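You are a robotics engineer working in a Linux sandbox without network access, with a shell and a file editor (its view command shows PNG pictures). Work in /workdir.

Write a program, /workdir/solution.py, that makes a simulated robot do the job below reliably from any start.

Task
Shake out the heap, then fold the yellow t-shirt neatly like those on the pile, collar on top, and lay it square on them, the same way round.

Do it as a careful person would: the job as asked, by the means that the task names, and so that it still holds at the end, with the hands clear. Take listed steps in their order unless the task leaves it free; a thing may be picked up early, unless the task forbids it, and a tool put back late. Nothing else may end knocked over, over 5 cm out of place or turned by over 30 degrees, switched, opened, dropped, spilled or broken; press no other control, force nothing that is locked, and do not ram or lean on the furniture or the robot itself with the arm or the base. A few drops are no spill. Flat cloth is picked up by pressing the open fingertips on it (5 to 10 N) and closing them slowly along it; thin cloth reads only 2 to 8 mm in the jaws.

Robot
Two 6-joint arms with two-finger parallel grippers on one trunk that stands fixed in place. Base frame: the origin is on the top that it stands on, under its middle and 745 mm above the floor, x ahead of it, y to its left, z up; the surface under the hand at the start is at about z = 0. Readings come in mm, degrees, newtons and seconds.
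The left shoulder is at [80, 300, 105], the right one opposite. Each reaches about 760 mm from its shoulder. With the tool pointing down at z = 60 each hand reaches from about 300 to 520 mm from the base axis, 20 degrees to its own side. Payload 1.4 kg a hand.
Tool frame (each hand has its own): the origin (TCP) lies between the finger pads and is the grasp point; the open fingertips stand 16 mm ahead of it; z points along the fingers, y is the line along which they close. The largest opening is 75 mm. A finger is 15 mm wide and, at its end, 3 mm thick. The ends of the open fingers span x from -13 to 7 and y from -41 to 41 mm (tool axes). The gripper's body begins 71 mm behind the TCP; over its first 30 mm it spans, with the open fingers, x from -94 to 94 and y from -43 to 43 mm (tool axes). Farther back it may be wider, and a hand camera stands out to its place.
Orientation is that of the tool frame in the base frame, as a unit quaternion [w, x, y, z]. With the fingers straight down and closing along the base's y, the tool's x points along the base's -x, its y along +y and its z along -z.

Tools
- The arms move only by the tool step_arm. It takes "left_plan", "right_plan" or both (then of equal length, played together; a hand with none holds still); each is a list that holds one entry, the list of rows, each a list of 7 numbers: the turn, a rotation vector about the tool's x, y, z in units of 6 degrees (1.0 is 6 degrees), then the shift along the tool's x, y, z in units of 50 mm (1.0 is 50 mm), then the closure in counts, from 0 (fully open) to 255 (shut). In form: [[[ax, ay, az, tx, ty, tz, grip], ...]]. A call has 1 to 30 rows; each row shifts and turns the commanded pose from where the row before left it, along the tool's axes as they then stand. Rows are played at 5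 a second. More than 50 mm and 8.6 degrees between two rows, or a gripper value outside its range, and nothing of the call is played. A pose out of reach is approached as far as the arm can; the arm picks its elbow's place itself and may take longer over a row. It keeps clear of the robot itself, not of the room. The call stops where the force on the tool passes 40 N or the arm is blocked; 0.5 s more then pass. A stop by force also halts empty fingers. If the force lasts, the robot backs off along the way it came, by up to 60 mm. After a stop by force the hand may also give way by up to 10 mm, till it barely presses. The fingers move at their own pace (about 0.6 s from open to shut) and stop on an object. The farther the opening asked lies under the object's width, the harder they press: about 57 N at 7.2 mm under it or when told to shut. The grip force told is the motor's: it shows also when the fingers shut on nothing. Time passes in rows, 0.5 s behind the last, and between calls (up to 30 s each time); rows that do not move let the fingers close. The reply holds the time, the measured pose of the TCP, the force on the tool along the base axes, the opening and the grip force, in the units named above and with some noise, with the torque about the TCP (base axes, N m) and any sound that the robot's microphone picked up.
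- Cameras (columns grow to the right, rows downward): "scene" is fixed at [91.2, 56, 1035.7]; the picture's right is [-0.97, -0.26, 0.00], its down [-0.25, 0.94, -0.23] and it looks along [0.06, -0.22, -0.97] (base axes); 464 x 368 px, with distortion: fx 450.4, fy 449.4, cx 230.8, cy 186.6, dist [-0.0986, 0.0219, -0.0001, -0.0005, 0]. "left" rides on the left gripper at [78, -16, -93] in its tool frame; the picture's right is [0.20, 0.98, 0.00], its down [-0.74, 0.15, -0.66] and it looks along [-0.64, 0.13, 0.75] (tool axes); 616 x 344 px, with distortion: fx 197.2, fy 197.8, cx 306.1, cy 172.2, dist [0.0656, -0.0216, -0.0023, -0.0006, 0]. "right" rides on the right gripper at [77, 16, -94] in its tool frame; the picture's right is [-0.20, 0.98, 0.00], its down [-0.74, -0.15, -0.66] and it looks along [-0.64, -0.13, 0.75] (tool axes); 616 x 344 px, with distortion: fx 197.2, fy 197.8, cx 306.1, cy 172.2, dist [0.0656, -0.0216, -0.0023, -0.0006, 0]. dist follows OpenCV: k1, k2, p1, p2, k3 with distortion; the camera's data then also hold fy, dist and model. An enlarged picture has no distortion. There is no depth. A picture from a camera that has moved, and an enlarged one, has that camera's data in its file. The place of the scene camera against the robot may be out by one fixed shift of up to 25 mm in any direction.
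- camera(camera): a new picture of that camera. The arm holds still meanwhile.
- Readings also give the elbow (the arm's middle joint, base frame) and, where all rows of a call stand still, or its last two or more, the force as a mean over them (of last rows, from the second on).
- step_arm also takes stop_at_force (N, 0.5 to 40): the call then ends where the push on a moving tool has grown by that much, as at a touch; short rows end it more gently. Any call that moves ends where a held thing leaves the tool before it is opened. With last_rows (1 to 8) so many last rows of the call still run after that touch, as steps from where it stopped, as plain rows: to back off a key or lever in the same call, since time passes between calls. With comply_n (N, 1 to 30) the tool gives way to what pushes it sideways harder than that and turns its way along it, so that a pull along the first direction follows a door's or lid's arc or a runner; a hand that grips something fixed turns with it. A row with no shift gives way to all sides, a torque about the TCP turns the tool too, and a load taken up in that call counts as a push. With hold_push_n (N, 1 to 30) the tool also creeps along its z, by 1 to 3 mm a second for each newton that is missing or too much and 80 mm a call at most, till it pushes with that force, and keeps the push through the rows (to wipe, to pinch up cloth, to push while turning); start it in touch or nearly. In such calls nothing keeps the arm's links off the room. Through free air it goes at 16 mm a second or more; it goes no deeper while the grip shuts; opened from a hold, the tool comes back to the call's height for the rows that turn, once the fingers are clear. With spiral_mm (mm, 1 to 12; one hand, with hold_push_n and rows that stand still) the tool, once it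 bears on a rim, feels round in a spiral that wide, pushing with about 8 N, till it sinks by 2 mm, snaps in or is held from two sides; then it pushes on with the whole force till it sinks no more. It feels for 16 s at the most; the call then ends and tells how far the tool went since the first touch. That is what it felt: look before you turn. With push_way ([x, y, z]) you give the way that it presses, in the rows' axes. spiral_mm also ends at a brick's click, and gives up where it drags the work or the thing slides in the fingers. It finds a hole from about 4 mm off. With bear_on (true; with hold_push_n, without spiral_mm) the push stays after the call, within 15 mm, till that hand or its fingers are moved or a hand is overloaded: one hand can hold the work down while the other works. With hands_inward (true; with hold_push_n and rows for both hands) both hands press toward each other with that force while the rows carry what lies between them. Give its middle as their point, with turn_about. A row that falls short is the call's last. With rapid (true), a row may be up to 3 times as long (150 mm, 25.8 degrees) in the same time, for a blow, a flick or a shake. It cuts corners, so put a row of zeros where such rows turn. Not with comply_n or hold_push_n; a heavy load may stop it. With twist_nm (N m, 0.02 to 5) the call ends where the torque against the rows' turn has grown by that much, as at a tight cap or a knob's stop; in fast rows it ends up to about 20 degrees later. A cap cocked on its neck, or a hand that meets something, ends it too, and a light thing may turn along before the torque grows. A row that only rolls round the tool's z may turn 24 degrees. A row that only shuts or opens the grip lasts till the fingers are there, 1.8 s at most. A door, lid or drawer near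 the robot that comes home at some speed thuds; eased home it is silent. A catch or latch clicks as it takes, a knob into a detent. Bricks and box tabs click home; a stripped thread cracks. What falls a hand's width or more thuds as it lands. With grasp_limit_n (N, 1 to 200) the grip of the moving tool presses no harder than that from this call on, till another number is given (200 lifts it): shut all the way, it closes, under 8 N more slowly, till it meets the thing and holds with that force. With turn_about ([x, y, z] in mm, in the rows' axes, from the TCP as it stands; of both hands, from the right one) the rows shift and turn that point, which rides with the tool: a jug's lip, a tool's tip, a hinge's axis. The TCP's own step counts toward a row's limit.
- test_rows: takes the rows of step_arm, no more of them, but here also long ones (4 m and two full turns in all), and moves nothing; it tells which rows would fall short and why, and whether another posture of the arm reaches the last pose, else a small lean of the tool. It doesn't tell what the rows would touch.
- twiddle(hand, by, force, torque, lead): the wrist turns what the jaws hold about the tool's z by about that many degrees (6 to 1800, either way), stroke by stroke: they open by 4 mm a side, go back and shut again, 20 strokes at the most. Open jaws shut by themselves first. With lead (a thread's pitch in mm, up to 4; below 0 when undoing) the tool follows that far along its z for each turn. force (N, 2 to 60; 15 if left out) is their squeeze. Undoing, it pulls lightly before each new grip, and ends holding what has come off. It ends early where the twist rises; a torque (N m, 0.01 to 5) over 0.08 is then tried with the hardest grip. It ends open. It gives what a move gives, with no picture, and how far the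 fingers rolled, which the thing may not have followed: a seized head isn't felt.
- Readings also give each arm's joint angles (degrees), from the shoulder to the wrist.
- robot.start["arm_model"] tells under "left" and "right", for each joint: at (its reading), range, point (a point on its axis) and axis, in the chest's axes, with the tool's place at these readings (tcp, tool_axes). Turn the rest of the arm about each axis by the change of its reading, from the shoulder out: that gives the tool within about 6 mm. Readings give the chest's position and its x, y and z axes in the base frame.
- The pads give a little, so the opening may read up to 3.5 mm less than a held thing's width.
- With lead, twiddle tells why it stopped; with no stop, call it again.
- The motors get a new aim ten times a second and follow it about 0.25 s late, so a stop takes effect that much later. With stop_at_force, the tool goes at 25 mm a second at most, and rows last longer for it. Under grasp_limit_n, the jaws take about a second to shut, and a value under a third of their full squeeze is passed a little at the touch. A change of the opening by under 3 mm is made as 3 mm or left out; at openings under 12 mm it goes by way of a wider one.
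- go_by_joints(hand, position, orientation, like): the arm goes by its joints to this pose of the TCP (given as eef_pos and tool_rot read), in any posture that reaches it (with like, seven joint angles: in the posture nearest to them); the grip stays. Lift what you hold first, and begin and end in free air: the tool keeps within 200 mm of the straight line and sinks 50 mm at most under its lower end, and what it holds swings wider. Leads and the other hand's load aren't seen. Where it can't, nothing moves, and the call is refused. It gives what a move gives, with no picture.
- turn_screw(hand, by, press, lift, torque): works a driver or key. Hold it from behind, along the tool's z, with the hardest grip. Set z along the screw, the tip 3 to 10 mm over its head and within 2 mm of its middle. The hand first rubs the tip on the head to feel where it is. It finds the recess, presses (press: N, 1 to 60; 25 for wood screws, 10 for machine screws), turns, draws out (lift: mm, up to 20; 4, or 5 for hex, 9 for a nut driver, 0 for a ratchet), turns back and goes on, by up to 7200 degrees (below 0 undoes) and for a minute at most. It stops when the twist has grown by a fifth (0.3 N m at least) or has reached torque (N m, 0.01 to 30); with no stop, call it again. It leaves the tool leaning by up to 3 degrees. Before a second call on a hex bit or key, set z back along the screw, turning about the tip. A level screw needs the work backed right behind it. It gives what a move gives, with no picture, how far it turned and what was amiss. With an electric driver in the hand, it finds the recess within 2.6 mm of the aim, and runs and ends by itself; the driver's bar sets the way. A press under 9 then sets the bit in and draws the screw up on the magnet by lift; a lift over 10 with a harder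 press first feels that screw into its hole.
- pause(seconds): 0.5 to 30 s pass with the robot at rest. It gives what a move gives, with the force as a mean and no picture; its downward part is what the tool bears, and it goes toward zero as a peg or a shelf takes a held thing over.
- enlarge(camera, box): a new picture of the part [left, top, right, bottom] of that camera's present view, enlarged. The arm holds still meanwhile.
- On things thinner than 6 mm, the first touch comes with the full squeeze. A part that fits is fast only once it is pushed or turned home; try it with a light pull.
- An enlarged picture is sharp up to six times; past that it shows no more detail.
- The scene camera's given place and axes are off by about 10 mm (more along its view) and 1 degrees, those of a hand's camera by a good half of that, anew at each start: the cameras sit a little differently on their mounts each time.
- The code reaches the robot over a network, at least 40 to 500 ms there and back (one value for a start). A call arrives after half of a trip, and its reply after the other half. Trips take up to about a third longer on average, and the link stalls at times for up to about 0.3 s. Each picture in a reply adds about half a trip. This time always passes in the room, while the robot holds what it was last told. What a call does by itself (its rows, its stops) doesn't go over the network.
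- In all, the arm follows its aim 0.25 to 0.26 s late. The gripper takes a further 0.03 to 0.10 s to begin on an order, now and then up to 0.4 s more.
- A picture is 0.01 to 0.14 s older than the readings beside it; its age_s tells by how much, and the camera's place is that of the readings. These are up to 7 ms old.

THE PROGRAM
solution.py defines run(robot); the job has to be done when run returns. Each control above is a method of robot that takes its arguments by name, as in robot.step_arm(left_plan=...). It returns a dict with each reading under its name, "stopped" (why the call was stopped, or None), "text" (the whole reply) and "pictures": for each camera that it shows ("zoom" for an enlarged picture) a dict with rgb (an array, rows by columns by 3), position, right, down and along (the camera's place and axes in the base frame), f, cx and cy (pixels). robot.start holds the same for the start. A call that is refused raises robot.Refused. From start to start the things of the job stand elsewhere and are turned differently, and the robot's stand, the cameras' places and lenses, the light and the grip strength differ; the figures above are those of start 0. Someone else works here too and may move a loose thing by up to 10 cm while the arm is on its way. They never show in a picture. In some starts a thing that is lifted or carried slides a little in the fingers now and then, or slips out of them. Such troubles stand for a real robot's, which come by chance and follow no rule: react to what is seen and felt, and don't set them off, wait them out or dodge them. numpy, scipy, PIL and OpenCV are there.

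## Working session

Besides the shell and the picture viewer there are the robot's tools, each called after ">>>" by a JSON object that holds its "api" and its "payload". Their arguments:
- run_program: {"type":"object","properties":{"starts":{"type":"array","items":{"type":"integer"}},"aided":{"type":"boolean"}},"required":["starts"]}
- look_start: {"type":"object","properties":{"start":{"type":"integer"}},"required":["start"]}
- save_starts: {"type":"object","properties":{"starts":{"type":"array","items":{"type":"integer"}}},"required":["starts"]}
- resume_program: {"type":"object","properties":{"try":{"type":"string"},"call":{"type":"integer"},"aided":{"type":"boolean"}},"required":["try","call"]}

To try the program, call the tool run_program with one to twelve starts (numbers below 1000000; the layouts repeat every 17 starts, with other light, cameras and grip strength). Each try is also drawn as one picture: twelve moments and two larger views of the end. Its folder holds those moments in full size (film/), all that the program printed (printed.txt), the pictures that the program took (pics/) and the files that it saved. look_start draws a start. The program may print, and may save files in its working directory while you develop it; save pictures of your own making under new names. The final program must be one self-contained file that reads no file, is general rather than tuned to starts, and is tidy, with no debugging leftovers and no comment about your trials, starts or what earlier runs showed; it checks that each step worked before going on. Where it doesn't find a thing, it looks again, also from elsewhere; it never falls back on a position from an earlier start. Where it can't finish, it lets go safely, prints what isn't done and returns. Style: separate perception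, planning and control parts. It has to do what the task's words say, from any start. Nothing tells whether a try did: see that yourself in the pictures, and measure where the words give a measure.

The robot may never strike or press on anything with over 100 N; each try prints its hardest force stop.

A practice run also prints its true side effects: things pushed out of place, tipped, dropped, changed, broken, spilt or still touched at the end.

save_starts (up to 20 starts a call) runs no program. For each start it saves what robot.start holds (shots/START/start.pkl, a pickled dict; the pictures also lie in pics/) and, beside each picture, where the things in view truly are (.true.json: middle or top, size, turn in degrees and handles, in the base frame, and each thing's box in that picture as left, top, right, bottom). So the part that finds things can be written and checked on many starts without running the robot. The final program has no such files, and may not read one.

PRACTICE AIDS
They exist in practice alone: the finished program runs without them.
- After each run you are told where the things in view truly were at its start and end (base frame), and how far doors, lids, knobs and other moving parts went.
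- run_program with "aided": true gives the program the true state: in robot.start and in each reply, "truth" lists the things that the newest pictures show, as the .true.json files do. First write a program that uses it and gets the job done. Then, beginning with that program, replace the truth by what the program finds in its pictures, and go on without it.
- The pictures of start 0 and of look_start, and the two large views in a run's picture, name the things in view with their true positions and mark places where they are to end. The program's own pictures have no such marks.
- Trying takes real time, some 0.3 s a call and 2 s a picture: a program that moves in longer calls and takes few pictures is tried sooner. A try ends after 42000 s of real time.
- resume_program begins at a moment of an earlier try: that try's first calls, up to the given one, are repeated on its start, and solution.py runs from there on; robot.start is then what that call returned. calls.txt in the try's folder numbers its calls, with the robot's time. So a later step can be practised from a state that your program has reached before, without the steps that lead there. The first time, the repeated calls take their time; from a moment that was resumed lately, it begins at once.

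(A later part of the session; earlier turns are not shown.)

View /workdir/tmp/a.png

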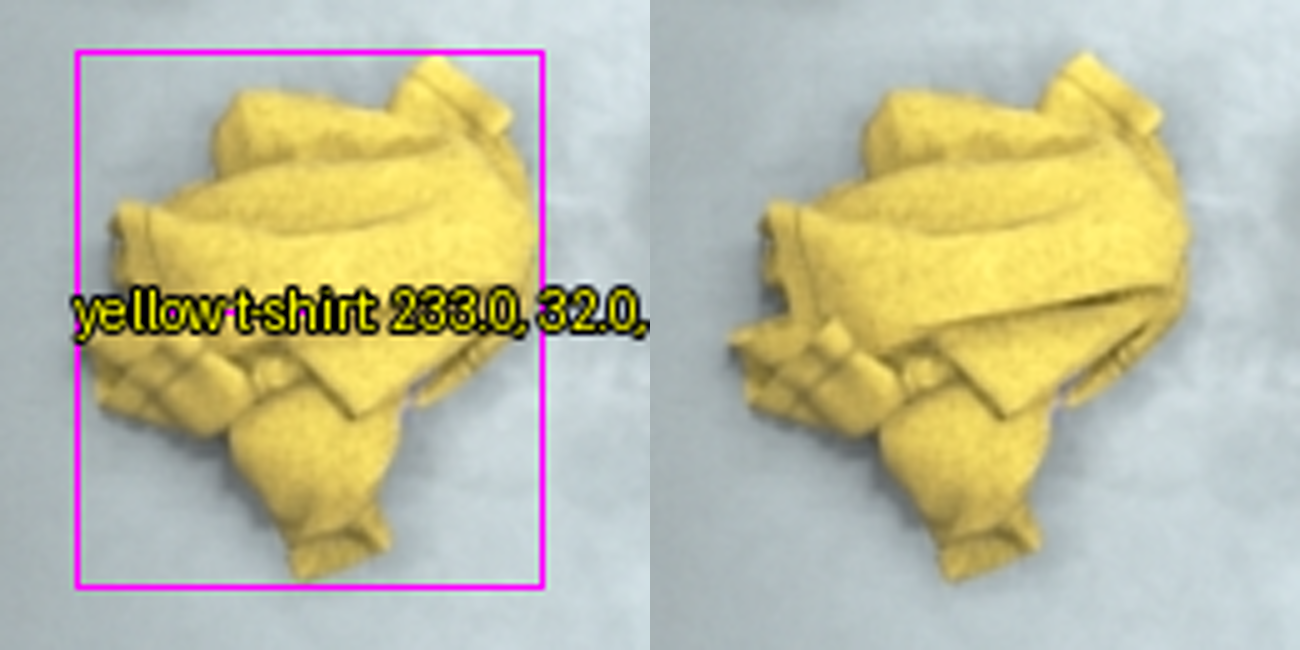

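```bash
cd /workdir
cat > tmp/k.py <<'E'
import pickle,numpy as np
from scipy.spatial.transform import Rotation as Rot
np.set_printoptions(precision=2,suppress=True,linewidth=170)
for s in [0,3]:
  d=pickle.load(open(f'shots/{s}/start.pkl','rb'))
  for h in ['left','right']:
    m=d['arm_model'][h]
    def fk(q):
        R=np.eye(3);t=np.zeros(3);pts=[];ax=[]
        for i in range(7):
            a=np.array(m['axis'][i]);p=np.array(m['point'][i])
            pts.append(R@p+t);ax.append(R@a)
            Ri=Rot.from_rotvec(a*np.radians(q[i]-m['at'][i])).as_matrix()
            t=t+R@(p-Ri@p);R=R@Ri
        return R@np.array(m['tcp'])+t,R@np.array(m['tool_axes']).T,np.array(pts),np.array(ax)
    p,R,pts,ax=fk([0,0,0,90,0,90,0])
    print(s,h,p,R.T.ravel());print(np.hstack([pts,ax]))
E
python3 tmp/k.py
```

```text
0 left [565.22 299.98 280.05] [ 0.  0. -1.  0.  1.  0.  1. -0. -0.]
[[ 60.   300.   -40.9    0.     0.    -1.  ]
 [ 80.   299.94   0.     0.     1.     0.  ]
 [ 80.   299.94   0.     0.     0.     0.  ]
 [ 79.99 299.97 264.06   0.     1.     0.  ]
 [324.98 299.96 324.01   0.     1.    -0.  ]
 [398.92 300.01 363.5    0.    -0.     1.  ]
 [434.21 299.95 324.03  -1.     0.     0.  ]]
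0 right [ 565.24 -299.99  280.02] [-0.  0. -1. -0.  1.  0.  1.  0.  0.]
[[  60.   -300.    -40.9     0.      0.      1.  ]
 [  80.   -299.99    0.      0.      1.      0.  ]
 [  80.   -299.99    0.      0.      0.      0.  ]
 [  79.94 -299.96  264.06    0.      1.      0.  ]
 [ 324.96 -299.96  323.98    0.      1.     -0.  ]
 [ 398.87 -300.03  363.48    0.     -0.     -1.  ]
 [ 434.26 -300.01  323.98    1.      0.      0.  ]]
3 left [565.28 299.98 280.05] [-0.  0. -1. -0.  1.  0.  1.  0. -0.]
[[ 60.   300.   -40.9    0.     0.    -1.  ]
 [ 80.   299.99   0.    -0.     1.     0.  ]
 [ 80.   299.99   0.     0.     0.     0.  ]
 [ 79.93 299.99 264.01  -0.     1.     0.  ]
 [324.95 299.93 324.    -0.     1.     0.  ]
 [398.93 300.01 363.56   0.     0.     1.  ]
 [434.25 300.03 324.    -1.    -0.     0.  ]]
3 right [ 565.26 -300.06  280.14] [ 0. -0. -1.  0.  1. -0.  1. -0.  0.]
[[  60.   -300.    -40.9     0.      0.      1.  ]
 [  79.99 -299.98    0.      0.      1.      0.  ]
 [  79.99 -299.98    0.      0.      0.      0.  ]
 [  80.   -299.95  264.05    0.      1.     -0.  ]
 [ 324.91 -300.03  324.07    0.      1.     -0.  ]
 [ 398.86 -300.05  363.61    0.      0.     -1.  ]
 [ 434.2  -300.03  324.13    1.     -0.      0.  ]]
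```

```bash
cd /workdir; mkdir -p src; cat > src/kin.py <<'E'
import numpy as np
from scipy.spatial.transform import Rotation

SIDE = {"left": 1.0, "right": -1.0}
def ik(hand, p, R):
    w = np.asarray(p, float) - 44.0 * R[:, 0] - 166.3 * R[:, 2] - [60.0, 300.0 * SIDE[hand], 105.0]
    swing = np.arctan2(w[1], w[0])
    Rp = Rotation.from_euler("z", -swing).as_matrix() @ R
    z = Rp[:, 2]
    yaw = np.arcsin(np.clip(z[1], -1, 1))
    pitch = np.arctan2(-z[2], z[0])
    r = np.hypot(w[0], w[1]) - 20.0 - 74.0 * np.cos(pitch)
    h = w[2] + 74.0 * np.sin(pitch)
    d = np.hypot(r, h)
    a, b = 264.0, 252.24
    if d > a + b - 0.5 or d < 20: return None
    bend = np.arccos((d * d - a * a - b * b) / (2 * a * b))
    sh = np.arctan2(r, h) - np.arctan2(b * np.sin(bend), a + b * np.cos(bend))
    el = bend + np.arctan2(60, 245)
    wr = pitch - sh - el + np.pi / 2
    R0 = Rotation.from_euler("YZ", [pitch, yaw]).as_matrix()
    x = R0.T @ Rp[:, 0]
    roll = np.arctan2(x[1], -x[2])
    return np.degrees([swing, sh, el, wr, yaw, roll])
def margin(hand, p, R):
    q = ik(hand, p, R)
    if q is None: return -99
    return min(148-abs(q[0]), q[1] + 88, 118 - q[1], q[2] - 14, 175 - q[2], 88 - abs(q[3]), 88 - abs(q[4]), 118 - abs(q[5]))
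def rot(heading, tilt=0.0, roll=0.0):
    return Rotation.from_euler("ZYZ", [heading, 180.0 - tilt, roll], degrees=True).as_matrix()
E
cat > tmp/k.py <<'E'
import sys; sys.path.insert(0,'src')
from kin import *
np.set_printoptions(precision=1,suppress=True,linewidth=170)
print(ik('left',[596.5,298.7,132.8],Rotation.from_quat([0.003,0.968,-0.001,0.25]).as_matrix()))
print(rot(0,29))
for z in [15,60,120,200,300,400,500,600,700]:
    s=f'z={z}: '
    for t in [-30,-15,0,15,30,45,60,75,90]:
        ok=[r for r in range(0,900,5) if margin('left',[60+r,300,z],rot(0,t))>2]
        s+=f' t{t}:{ok[0]}-{ok[-1]}' if ok else f' t{t}:--'
    print(s)
E
python3 tmp/k.py
cat > solution.py <<'E'
import time, os, sys
import numpy as np
def run(robot):
    print(os.getcwd(), os.listdir('.'), sys.version, os.cpu_count())
    print([a for a in dir(robot) if not a.startswith('_')])
    def show(r,t0):
        print(round(time.time()-t0,1), r['time_s'], r['left_eef_pos'], r['left_tool_rot'], r['left_contact_force'], r['right_eef_pos'], r['stopped'], list(r.get('pictures',{})))
    z=[0,0,0,0,0,0,0]
    for rows in ([z],[z],[[0,0,0,0,0,-0.5,0]]*2,[z],[z],[[0,0,0,0,0,0.5,0]]*2,[z],[[0,0,0,0,1,0,0]]*2,[z],[[0,0,0,0,-1,0,0]]*2,[z]*10):
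        t0=time.time(); r=robot.step_arm(left_plan=[rows]); show(r,t0)
    print(r['text']); print(r.keys()); print(r.get('truth'))
    t0=time.time(); r=robot.camera(camera='scene'); print(time.time()-t0, r.keys(), r['text'])
    t0=time.time(); r=robot.enlarge(camera='scene', box=[120,185,260,325]); print(time.time()-t0, r['text'], {k:(v.shape if k=='rgb' else v) for k,v in r['pictures']['zoom'].items()})
    t0=time.time(); r=robot.enlarge(camera='scene', box=[334,60,464,200]); print(time.time()-t0)
    t0=time.time(); r=robot.enlarge(camera='scene', box=[0,0,464,368]); print(time.time()-t0, {k:(v.shape if k=='rgb' else v) for k,v in r['pictures']['zoom'].items()})
E
```

```text
[-0.1 50.4 32.2 68.4 -0.1  0.2]
[[-0.9  0.   0.5]
 [ 0.   1.   0. ]
 [-0.5  0.  -0.9]]
z=15:  t-30:0-285 t-15:0-380 t0:0-465 t15:10-530 t30:60-595 t45:135-660 t60:275-715 t75:335-755 t90:520-770
z=60:  t-30:0-230 t-15:0-340 t0:10-440 t15:25-515 t30:50-580 t45:110-650 t60:180-705 t75:315-750 t90:450-775
z=120:  t-30:-- t-15:115-215 t0:70-380 t15:55-480 t30:50-555 t45:90-625 t60:145-690 t75:210-740 t90:335-770
z=200:  t-30:-- t-15:-- t0:-- t15:145-390 t30:90-500 t45:90-580 t60:125-655 t75:155-715 t90:220-755
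z=300:  t-30:-- t-15:-- t0:-- t15:-- t30:290-305 t45:125-485 t60:125-580 t75:150-660 t90:170-715
z=400:  t-30:-- t-15:-- t0:-- t15:-- t30:-- t45:-- t60:145-450 t75:150-565 t90:170-645
z=500:  t-30:-- t-15:-- t0:-- t15:-- t30:-- t45:-- t60:-- t75:175-365 t90:170-530
z=600:  t-30:-- t-15:-- t0:-- t15:-- t30:-- t45:-- t60:-- t75:-- t90:--
z=700:  t-30:-- t-15:-- t0:-- t15:-- t30:-- t45:-- t60:-- t75:-- t90:--
```

>>> {"api": "run_program", "payload": {"starts": [10], "aided": true}}

```text
start 10: the program ran to its end; ended at 12 s after 15 calls; force stops 0; side effects: none; picture: runs/003_start10/film.png
truly, at the start (base frame, mm): yellow t-shirt middle [233.0, 32.0, 28.0], its own corners (two of the hem, then the upper outer ends) [[170.0, 49.0, 2.0], [199.0, -38.0, 2.0], [230.0, -65.0, 1.0], [188.0, 114.0, 1.0]], the middle of its top edge [333.0, 12.0, 2.0], 20% lying open; folded pink t-shirt middle [96.0, 604.0, 39.0], turned -92.0 degrees; folded green t-shirt middle [106.0, 605.0, 18.0], turned -94.0 degrees; shirt board middle [101.0, 608.0, 4.0], turned -93.0 degrees
truly, at the end (base frame, mm): yellow t-shirt middle [233.0, 32.0, 28.0], its own corners (two of the hem, then the upper outer ends) [[170.0, 49.0, 2.0], [199.0, -38.0, 2.0], [230.0, -65.0, 1.0], [188.0, 114.0, 1.0]], the middle of its top edge [333.0, 12.0, 2.0], 20% lying open; folded pink t-shirt middle [96.0, 604.0, 39.0], turned -92.0 degrees; folded green t-shirt middle [106.0, 605.0, 18.0], turned -94.0 degrees; shirt board middle [101.0, 608.0, 4.0], turned -93.0 degrees
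3, 24.3, 0.0, 79.6, 75.8, 89.5, 0.2]
left_elbow: [188.1, 299.0, 346.1]
right_eef_pos: [596.3, -299.6, 132.2]
right_tool_rot: [0.25, 0.003, 0.968, -0.002]
right_contact_force: [0.1, -1.4, 0.0]
right_mean force: [0.29, -0.18, 0.15]
right_ft_torque: [-0.03, 0.01, 0.06]
right_finger_gap: 75.1
right_grip_force: 0.0
right_joint angles: [0.1, 50.2, 0.0, 32.8, 68.1, 90.4, 0.4]
right_elbow: [283.0, -298.9, 273.9]
left joints allow a turn about the tool's z of: [120.0, -120.0]
chest position: [0.0, -0.1, 105.0]
chest axes: [[1.0, 0.0, 0.0], [0.0, 1.0, 0.0], [0.0, 0.0, 1.0]]
dict_keys(['stopped', 'text', 'time_s', 'left_eef_pos', 'left_tool_rot', 'left_contact_force', 'left_mean force', 'left_ft_torque', 'left_finger_gap', 'left_grip_force', 'left_joint angles', 'left_elbow', 'right_eef_pos', 'right_tool_rot', 'right_contact_force', 'right_mean force', 'right_ft_torque', 'right_finger_gap', 'right_grip_force', 'right_joint angles', 'right_elbow', "left joints allow a turn about the tool's z of", 'chest position', 'chest axes', 'truth', 'pictures'])
[{'name': 'yellow t-shirt', 'centre': [233.0, 32.0, 28.0], 'corners': [[141.0, 109.0, 13.0], [219.0, -79.0, 11.0], [350.0, -15.0, 8.0], [236.0, 132.0, 38.0]], 'top_z': 73.0, 'own_corners': [[170.0, 49.0, 2.0], [199.0, -38.0, 2.0], [230.0, -65.0, 1.0], [188.0, 114.0, 1.0]], 'lies_open': 0.2, 'neck': [333.0, 12.0, 2.0]}, {'name': 'folded pink t-shirt', 'centre': [96.0, 604.0, 39.0], 'size': [189.0, 229.0, 21.0], 'yaw': -92.0, 'tilt': 0, 'foot_top_z': [29.0, 50.0]}, {'name': 'folded green t-shirt', 'centre': [106.0, 605.0, 18.0], 'size': [189.0, 229.0, 21.0], 'yaw': -94.0, 'tilt': 0, 'foot_top_z': [6.0, 30.0]}, {'name': 'shirt board', 'centre': [101.0, 608.0, 4.0], 'size': [220.0, 270.0, 8.0], 'yaw': -93.0, 'tilt': 0, 'foot_top_z': [0.0, 8.0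]}]
0.7441511154174805 dict_keys(['stopped', 'text', 'taken', 'truth', 'pictures']) taken
0.5873126983642578 2.62 times; it has an f, cx and cy of its own {'position': array([ 361.4,   90.4, 1029. ]), 'right': array([0.2853, 0.9584, 0.    ]), 'down': array([ 0.9351, -0.2784, -0.2192]), 'along': array([-0.21  ,  0.0625, -0.9757]), 'f': 1181.8, 'cx': 340.7, 'cy': 4.1, 'age_s': 0.085, 'rgb': (374, 464, 3)}
0.8402080535888672
0.7675766944885254 {'position': array([ 361.4,   90.4, 1029. ]), 'right': array([0.2853, 0.9584, 0.    ]), 'down': array([ 0.9351, -0.2784, -0.2192]), 'along': array([-0.21  ,  0.0625, -0.9757]), 'f': 431.5, 'cx': 230.4, 'cy': 188.3, 'age_s': 0.068, 'rgb': (374, 464, 3)}
```

```bash
cd /workdir; head -14 runs/003_start10/printed.txt; cat runs/003_start10/calls.txt | cut -c1-150; ls runs/003_start10 runs/003_start10/*/; python3 -c "
import cv2,numpy as np,glob
f=sorted(glob.glob('runs/003_start10/pics/*zoom*.png'))
cv2.imwrite('tmp/a.png',np.hstack([cv2.imread(i) for i in f]))"
```

```text
/workdir/runs/003_start10 ['.link', 'solution.py', 'printed.txt', 'pics'] 3.13.15 (main, Aug  5 2026, 12:25:43) [GCC 15.3.0] 2
['Refused', 'start']
1.7 0.8 [399.6, 297.1, 114.2] [0.003, -0.001, 1.0, -0.003] [-0.5, 0.0, -0.5] [596.3, -299.6, 132.1] None []
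1.7 1.5 [399.6, 297.1, 114.2] [0.003, -0.001, 1.0, -0.003] [0.6, -0.3, 0.4] [596.3, -299.6, 132.1] None []
1.7 2.5 [405.5, 297.0, 155.0] [0.02, -0.001, 1.0, -0.003] [-3.8, 0.7, -2.2] [596.3, -299.6, 132.1] None []
1.6 3.4 [405.8, 297.0, 155.3] [0.021, -0.001, 1.0, -0.004] [-3.2, 0.8, -1.3] [596.3, -299.6, 132.1] None []
1.4 4.2 [405.9, 297.0, 155.3] [0.022, -0.001, 1.0, -0.003] [-2.5, -0.4, -1.6] [596.3, -299.6, 132.2] None []
2.0 5.2 [398.9, 296.8, 105.5] [0.003, -0.001, 1.0, -0.003] [2.4, -0.2, 1.2] [596.3, -299.6, 132.2] None []
1.9 5.9 [398.5, 296.8, 104.9] [0.003, -0.001, 1.0, -0.003] [3.1, -0.7, 0.5] [596.3, -299.6, 132.2] None []
1.9 6.9 [399.8, 397.8, 105.1] [0.008, -0.002, 1.0, 0.0] [-3.5, -1.1, -1.9] [596.3, -299.5, 132.1] None []
2.4 7.7 [399.7, 398.2, 105.3] [0.009, -0.003, 1.0, 0.001] [-3.1, -0.3, -1.6] [596.3, -299.5, 132.2] None []
2.4 8.7 [398.4, 297.2, 104.9] [0.004, 0.0, 1.0, -0.004] [1.5, -0.6, -0.3] [596.3, -299.6, 132.2] None []
4.5 11.3 [398.6, 296.5, 105.0] [0.004, 0.001, 1.0, -0.004] [2.3, -0.2, 0.8] [596.3, -299.6, 132.2] None []
time_s: 11.3
1 0.8 s step_arm
2 1.5 s step_arm
3 2.5 s step_arm
4 3.4 s step_arm
5 4.2 s step_arm
6 5.2 s step_arm
7 5.9 s step_arm
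8 6.9 s step_arm
9 7.7 s step_arm
10 8.7 s step_arm
11 11.3 s step_arm
12 11.3 s camera
13 11.5 s enlarge
14 11.6 s enlarge
15 11.7 s enlarge
runs/003_start10:
calls.txt
film
film.png
pics
printed.txt
solution.py

runs/003_start10/film/:
00_0s.png
01_0s.png
02_5s.png
03_5s.png
04_5s.png
05_11s.png
06_11s.png
07_11s.png
08_11s.png
09_11s.png
10_12s.png
11_12s.png

runs/003_start10/pics/:
000_left.json
000_left.png
000_right.json
000_right.png
000_scene.json
000_scene.png
014_scene.json
014_scene.png
015_zoom.json
015_zoom.png
016_zoom.json
016_zoom.png
017_zoom.json
017_zoom.png
```

View /workdir/runs/003_start10/film.png

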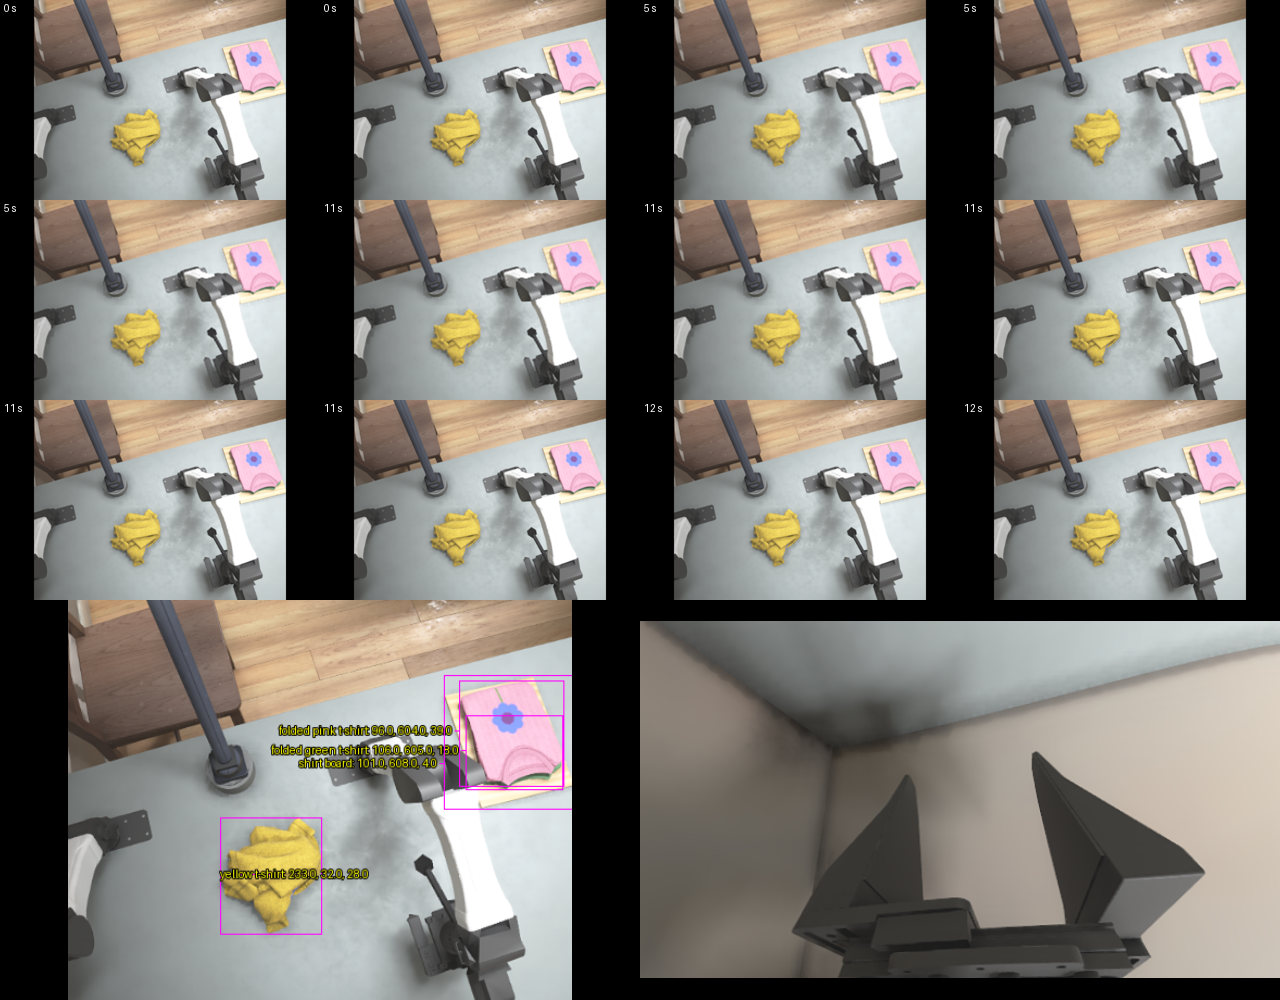

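View /workdir/tmp/a.png

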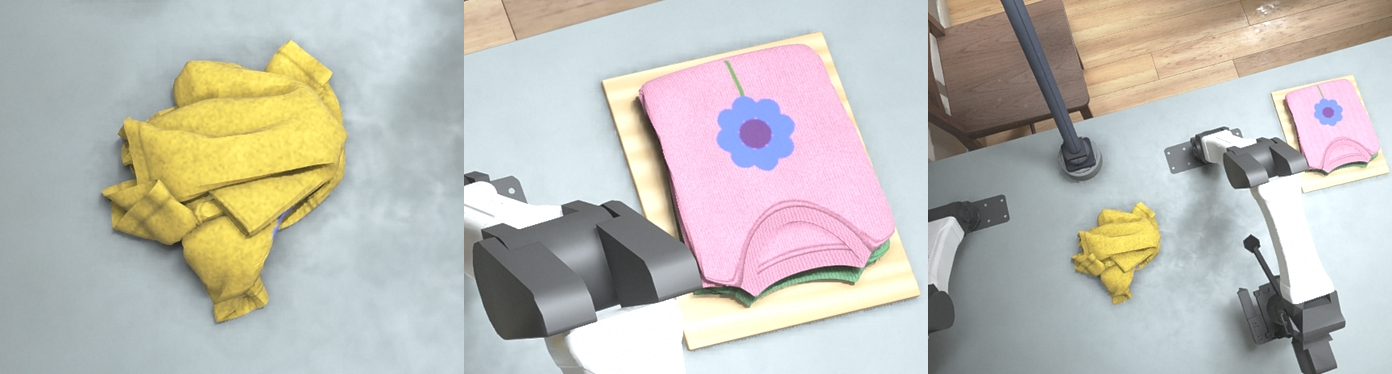

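```bash
cd /workdir; cat > src/ctl0.py <<'E'
import time, numpy as np
from scipy.spatial.transform import Rotation, Slerp
from kin import *
np.set_printoptions(precision=1,suppress=True,linewidth=200)
def pose_of(r,h):
    q=r[h+'_tool_rot']; return np.array(r[h+'_eef_pos'],float), Rotation.from_quat([q[1],q[2],q[3],q[0]]).as_matrix()
def head(h,p): return np.degrees(np.arctan2(p[1]-300*SIDE[h],p[0]-60))
class C:
    def __init__(s,robot):
        s.robot=robot; s.r=robot.start
        if 'left_eef_pos' not in s.r: s.r=robot.pause(seconds=0.5)
        s.cmd={h:pose_of(s.r,h) for h in SIDE}; s.grip={h:(255 if s.r[h+'_finger_gap']<30 else 0) for h in SIDE}; s.t0=time.time(); s.rebase=False
    def log(s,tag=''):
        r=s.r; o=f"{tag} t={r['time_s']} real={time.time()-s.t0:.0f} stop={r['stopped']}"
        for h in s.last:
            p,R=pose_of(r,h); e=np.degrees(Rotation.from_matrix(R@s.cmd[h][1].T).as_rotvec())
            o+=f" | {h[0]} p={p} err={p-s.cmd[h][0]} rot={e} F={r[h+'_contact_force']} gap={r[h+'_finger_gap']}"
        print(o,flush=True)
    def go(s,tg,step=40,turn=8,n=None,grip=None,tail=0,tag='',**kw):
        if grip: s.grip.update(grip)
        if s.rebase:
            for h in tg: s.cmd[h]=pose_of(s.r,h)
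        tg={h:(np.array(t[0],float),t[1]) if t is not None else s.cmd[h] for h,t in tg.items()}
        N=n or 1
        for h,(p,R) in tg.items():
            N=max(N,int(np.ceil(np.linalg.norm(p-s.cmd[h][0])/step)),int(np.ceil(np.degrees(Rotation.from_matrix(s.cmd[h][1].T@R).magnitude())/turn)))
        rows={}
        for h,(p,R) in tg.items():
            p0,R0=s.cmd[h]; a=Rotation.from_matrix(R0.T@R).as_rotvec()/N; rows[h]=[]
            for i in range(N):
                Ri=R0@Rotation.from_rotvec(a*i).as_matrix()
                rows[h].append([*(np.degrees(a)/6).tolist(),*(Ri.T@(p-p0)/N/50).tolist(),s.grip[h]])
            rows[h]+=[[0,0,0,0,0,0,s.grip[h]]]*tail
            s.cmd[h]=(p,R)
        s.last=list(tg)
        for i in range(0,N+tail,30):
            s.r=s.robot.step_arm(**{h+'_plan':[v[i:i+30]] for h,v in rows.items()},**kw)
        s.log(tag); return s.r
    def truth(s,r=None):
        for t in (r or s.r).get('truth',[]):
            if 'yellow' in t['name']: return t
E
cat > solution.py <<'E'
import sys; sys.path.insert(0,'/workdir/src')
from ctl0 import *
def run(robot):
    c=C(robot); L='left'; Rr='right'
    for i in range(4): c.go({L:(c.cmd[L][0]+[0,0,12],c.cmd[L][1])},tag='up')
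    c.go({Rr:([330,-330,200],rot(0,40))})
    p=np.array([235,30,130.])
    c.go({L:(p,rot(head(L,p),10))},tag='over')
    robot.camera(camera='scene'); robot.camera(camera='left')
    for z in (80,60,45,35,28):
        c.go({L:([235,30,z],c.cmd[L][1])},tag='down',tail=1)
    robot.camera(camera='left')
    c.go({L:None},n=4,grip={L:255},tag='shut')
    c.go({L:([280,30,230],rot(head(L,p),35))},tag='lift')
    print(c.truth(robot.camera(camera='scene')))
    c.go({L:([330,30,500],rot(head(L,p),85)),Rr:([250,-420,250],rot(60,80))},tag='lift')
    print(c.truth(robot.camera(camera='scene'))); robot.camera(camera='left'); robot.camera(camera='right')
    print(c.r['text'])
    c.go({L:([330,30,400],c.cmd[L][1])},step=150,rapid=True)
    c.go({L:([330,30,520],c.cmd[L][1])},step=150,rapid=True)
    print(c.truth(robot.camera(camera='scene'))); robot.camera(camera='right')
E
cat > tmp/mont.py <<'E'
import cv2,numpy as np,glob,sys,os
run=sorted(glob.glob(f'/workdir/runs/{sys.argv[1]}*'))[-1]
pat=sys.argv[2] if len(sys.argv)>2 else '*'
cols=int(sys.argv[3]) if len(sys.argv)>3 else 3
W=int(sys.argv[4]) if len(sys.argv)>4 else 464
fs=[]
for p in pat.split(','): fs+=glob.glob(f'{run}/pics/{p}.png')
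fs=[f for f in sorted(set(fs)) if '/000_' not in f]
H=int(W*0.78); ims=[]
for f in fs:
    im=cv2.imread(f); s=min(W/im.shape[1],H/im.shape[0]); im=cv2.resize(im,None,fx=s,fy=s,interpolation=cv2.INTER_AREA)[:H,:W]
    o=np.zeros((H,W,3),np.uint8); o[:im.shape[0],:im.shape[1]]=im
    cv2.putText(o,os.path.basename(f)[:-4],(3,14),0,0.5,(0,0,255),1); ims.append(o)
while len(ims)%cols: ims.append(ims[0]*0)
cv2.imwrite('/workdir/tmp/a.png',np.vstack([np.hstack(ims[i:i+cols]) for i in range(0,len(ims),cols)]))
E
```

```text
(no output)
```

>>> {"api": "run_program", "payload": {"starts": [10], "aided": true}}

```text
start 10: the program ran to its end; ended at 21 s after 25 calls; force stops 0; side effects: shirt is still touched; picture: runs/004_start10/film.png
truly, at the start (base frame, mm): yellow t-shirt middle [233.0, 32.0, 28.0], its own corners (two of the hem, then the upper outer ends) [[170.0, 49.0, 2.0], [199.0, -38.0, 2.0], [230.0, -65.0, 1.0], [188.0, 114.0, 1.0]], the middle of its top edge [333.0, 12.0, 2.0], 20% lying open; folded pink t-shirt middle [96.0, 604.0, 39.0], turned -92.0 degrees; folded green t-shirt middle [106.0, 605.0, 18.0], turned -94.0 degrees; shirt board middle [101.0, 608.0, 4.0], turned -93.0 degrees
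truly, at the end (base frame, mm): yellow t-shirt middle [299.0, 11.0, 251.0], its own corners (two of the hem, then the upper outer ends) [[333.0, -37.0, 134.0], [295.0, -60.0, 223.0], [287.0, -78.0, 255.0], [274.0, 73.0, 174.0]], the middle of its top edge [374.0, -18.0, 252.0], 13% lying open
63.0], [282.0, -43.0, 142.0], [293.0, -73.0, 176.0], [256.0, 89.0, 114.0]], 'lies_open': 0.13, 'neck': [369.0, -6.0, 177.0]}
lift t=19.0 real=491 stop=stopped in row 4 (right hand): the arm was blocked (forearm on something outside); the commanded pose is now the measured one | l p=[291.2  33.1 274.8] err=[ -38.8    3.1 -225.2] rot=[33.1 20.6  0.8] F=[-0.6, -0.1, 1.0] gap=17.0 | r p=[ 546.  -322.1  152. ] err=[296.   97.9 -98. ] rot=[-20.7  38.2 -44.1] F=[-2.8, 0.2, -1.0] gap=75.1
{'name': 'yellow t-shirt', 'centre': [296.0, 23.0, 238.0], 'corners': [[218.0, 82.0, 178.0], [288.0, -82.0, 253.0], [398.0, -6.0, 246.0], [298.0, 96.0, 225.0]], 'top_z': 310.0, 'own_corners': [[330.0, -10.0, 120.0], [293.0, -48.0, 210.0], [291.0, -70.0, 244.0], [270.0, 78.0, 162.0]], 'lies_open': 0.12, 'neck': [369.0, -1.0, 237.0]}
time_s: 19.0
left_eef_pos: [291.2, 33.1, 274.8]
left_tool_rot: [0.348, 0.439, 0.809, -0.179]
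left_contact_force: [-0.6, -0.1, 1.0]
left_ft_torque: [-0.03, 0.1, 0.01]
left_finger_gap: 17.0
left_grip_force: 48.4
left_joint angles: [47.1, -8.1, 0.0, 86.7, 55.5, 83.9, -7.2]
left_elbow: [48.0, 312.9, 366.1]
right_eef_pos: [546.0, -322.1, 152.0]
right_tool_rot: [0.319, -0.079, 0.941, 0.079]
right_contact_force: [-2.8, 0.2, -1.0]
right_ft_torque: [0.01, -0.01, -0.03]
right_finger_gap: 75.1
right_grip_force: 0.1
right_joint angles: [-6.9, 25.0, 0.0, 73.0, 46.4, 74.4, -11.5]
right_elbow: [191.1, -315.9, 344.0]
left joints allow a turn about the tool's z of: [110.0, -130.0]
right joints allow a turn about the tool's z of: [130.0, -110.0]
the right forearm leant on something, up to 19 N
chest position: [0.0, -0.1, 105.0]
chest axes: [[1.0, 0.0, 0.0], [0.0, 1.0, 0.0001], [0.0, -0.0001, 1.0]]
hardest press of base, trunk or arm so far: 108 N
stops so far: 2
stopped in row 4 (right hand): the arm was blocked (forearm on something outside); the commanded pose is now the measured one
 t=20.1 real=534 stop=None | l p=[258.   88.1 194.3] err=[ -72.    58.1 -205.7] rot=[33.6 21.3  1.4] F=[-0.1, -0.7, 0.5] gap=17.0
 t=20.9 real=562 stop=None | l p=[296.7  21.8 288.8] err=[ -33.3   -8.2 -231.2] rot=[32.8 20.2  0.5] F=[0.1, 1.0, -2.1] gap=17.0
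{'name': 'yellow t-shirt', 'centre': [300.0, 11.0, 251.0], 'corners': [[225.0, 73.0, 190.0], [284.0, -90.0, 262.0], [403.0, -22.0, 262.0], [290.0, 90.0, 186.0]], 'top_z': 323.0, 'own_corners': [[329.0, -12.0, 131.0], [296.0, -59.0, 223.0], [289.0, -79.0, 254.0], [276.0, 75.0, 175.0]], 'lies_open': 0.13, 'neck': [374.0, -17.0, 252.0]}
```

```bash
cd /workdir; cat runs/004*/printed.txt; python3 tmp/mont.py 004
```

```text
up t=0.8 real=2 stop=None | l p=[399.8 296.8 126. ] err=[ 0.2 -0.4 -0.2] rot=[ 0.  -0.3  0. ] F=[-2.4, 0.5, -2.0] gap=75.1
up t=1.6 real=4 stop=None | l p=[400.  297.1 138. ] err=[ 0.4 -0.1 -0.2] rot=[ 0.  -0.3  0. ] F=[-2.4, 0.0, -1.2] gap=75.1
up t=2.3 real=5 stop=None | l p=[401.1 297.  149.6] err=[ 1.5 -0.2 -0.6] rot=[ 0.  -0.7  0. ] F=[-3.5, 0.7, -1.7] gap=75.1
up t=3.1 real=7 stop=None | l p=[406.8 297.1 154.4] err=[ 7.2 -0.1 -7.8] rot=[-0.1 -2.1  0. ] F=[-1.6, 0.2, -1.9] gap=75.1
 t=5.2 real=12 stop=stopped in row 4 (right hand): the arm was blocked (forearm on something outside); the commanded pose is now the measured one | r p=[ 560.4 -303.6  142.8] err=[230.4  26.4 -57.2] rot=[-0.4  9.3 -0.4] F=[0.4, -1.2, 0.8] gap=75.1
over t=7.4 real=17 stop=None | l p=[242.4  31.7 117.2] err=[  7.4   1.7 -12.8] rot=[-0.1 -1.7  0.2] F=[-1.2, 2.1, -0.3] gap=75.1
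down t=8.9 real=32 stop=None | l p=[243.6  30.8  68.1] err=[  8.6   0.8 -11.9] rot=[-0.2 -1.8  0.2] F=[0.2, -2.2, 1.5] gap=75.1
down t=9.9 real=52 stop=None | l p=[245.   30.7  48.9] err=[ 10.    0.7 -11.1] rot=[-0.3 -1.9  0.2] F=[-0.5, -1.0, 3.0] gap=75.1
down t=10.9 real=81 stop=None | l p=[244.2  30.5  36.4] err=[ 9.2  0.5 -8.6] rot=[-0.3 -1.4  0.3] F=[0.9, -0.4, 12.3] gap=74.7
down t=11.9 real=113 stop=None | l p=[242.2  31.1  31.5] err=[ 7.2  1.1 -3.5] rot=[-0.5 -1.   0.1] F=[0.9, 2.4, 26.2] gap=74.7
down t=12.8 real=144 stop=None | l p=[241.3  32.5  26.7] err=[ 6.3  2.5 -1.3] rot=[-0.2 -0.3  0.1] F=[2.8, 2.5, 33.6] gap=74.7
shut t=15.8 real=257 stop=None | l p=[234.2  26.6  26.3] err=[-0.8 -3.4 -1.7] rot=[-2.   2.   0.3] F=[-2.0, 1.2, 31.0] gap=17.8
lift t=17.5 real=369 stop=None | l p=[284.5  30.4 215.2] err=[  4.5   0.4 -14.8] rot=[ 0.2 -1.6  0.4] F=[0.4, 0.1, -2.7] gap=17.0
{'name': 'yellow t-shirt', 'centre': [287.0, 23.0, 179.0], 'corners': [[204.0, 91.0, 133.0], [300.0, -87.0, 192.0], [397.0, -14.0, 187.0], [269.0, 107.0, 122.0]], 'top_z': 244.0, 'own_corners': [[315.0, 3.0, 63.0], [282.0, -43.0, 142.0], [293.0, -73.0, 176.0], [256.0, 89.0, 114.0]], 'lies_open': 0.13, 'neck': [369.0, -6.0, 177.0]}
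lift t=19.0 real=491 stop=stopped in row 4 (right hand): the arm was blocked (forearm on something outside); the commanded pose is now the measured one | l p=[291.2  33.1 274.8] err=[ -38.8    3.1 -225.2] rot=[33.1 20.6  0.8] F=[-0.6, -0.1, 1.0] gap=17.0 | r p=[ 546.  -322.1  152. ] err=[296.   97.9 -98. ] rot=[-20.7  38.2 -44.1] F=[-2.8, 0.2, -1.0] gap=75.1
{'name': 'yellow t-shirt', 'centre': [296.0, 23.0, 238.0], 'corners': [[218.0, 82.0, 178.0], [288.0, -82.0, 253.0], [398.0, -6.0, 246.0], [298.0, 96.0, 225.0]], 'top_z': 310.0, 'own_corners': [[330.0, -10.0, 120.0], [293.0, -48.0, 210.0], [291.0, -70.0, 244.0], [270.0, 78.0, 162.0]], 'lies_open': 0.12, 'neck': [369.0, -1.0, 237.0]}
time_s: 19.0
left_eef_pos: [291.2, 33.1, 274.8]
left_tool_rot: [0.348, 0.439, 0.809, -0.179]
left_contact_force: [-0.6, -0.1, 1.0]
left_ft_torque: [-0.03, 0.1, 0.01]
left_finger_gap: 17.0
left_grip_force: 48.4
left_joint angles: [47.1, -8.1, 0.0, 86.7, 55.5, 83.9, -7.2]
left_elbow: [48.0, 312.9, 366.1]
right_eef_pos: [546.0, -322.1, 152.0]
right_tool_rot: [0.319, -0.079, 0.941, 0.079]
right_contact_force: [-2.8, 0.2, -1.0]
right_ft_torque: [0.01, -0.01, -0.03]
right_finger_gap: 75.1
right_grip_force: 0.1
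right_joint angles: [-6.9, 25.0, 0.0, 73.0, 46.4, 74.4, -11.5]
right_elbow: [191.1, -315.9, 344.0]
left joints allow a turn about the tool's z of: [110.0, -130.0]
right joints allow a turn about the tool's z of: [130.0, -110.0]
the right forearm leant on something, up to 19 N
chest position: [0.0, -0.1, 105.0]
chest axes: [[1.0, 0.0, 0.0], [0.0, 1.0, 0.0001], [0.0, -0.0001, 1.0]]
hardest press of base, trunk or arm so far: 108 N
stops so far: 2
stopped in row 4 (right hand): the arm was blocked (forearm on something outside); the commanded pose is now the measured one
 t=20.1 real=534 stop=None | l p=[258.   88.1 194.3] err=[ -72.    58.1 -205.7] rot=[33.6 21.3  1.4] F=[-0.1, -0.7, 0.5] gap=17.0
 t=20.9 real=562 stop=None | l p=[296.7  21.8 288.8] err=[ -33.3   -8.2 -231.2] rot=[32.8 20.2  0.5] F=[0.1, 1.0, -2.1] gap=17.0
{'name': 'yellow t-shirt', 'centre': [300.0, 11.0, 251.0], 'corners': [[225.0, 73.0, 190.0], [284.0, -90.0, 262.0], [403.0, -22.0, 262.0], [290.0, 90.0, 186.0]], 'top_z': 323.0, 'own_corners': [[329.0, -12.0, 131.0], [296.0, -59.0, 223.0], [289.0, -79.0, 254.0], [276.0, 75.0, 175.0]], 'lies_open': 0.13, 'neck': [374.0, -17.0, 252.0]}
```

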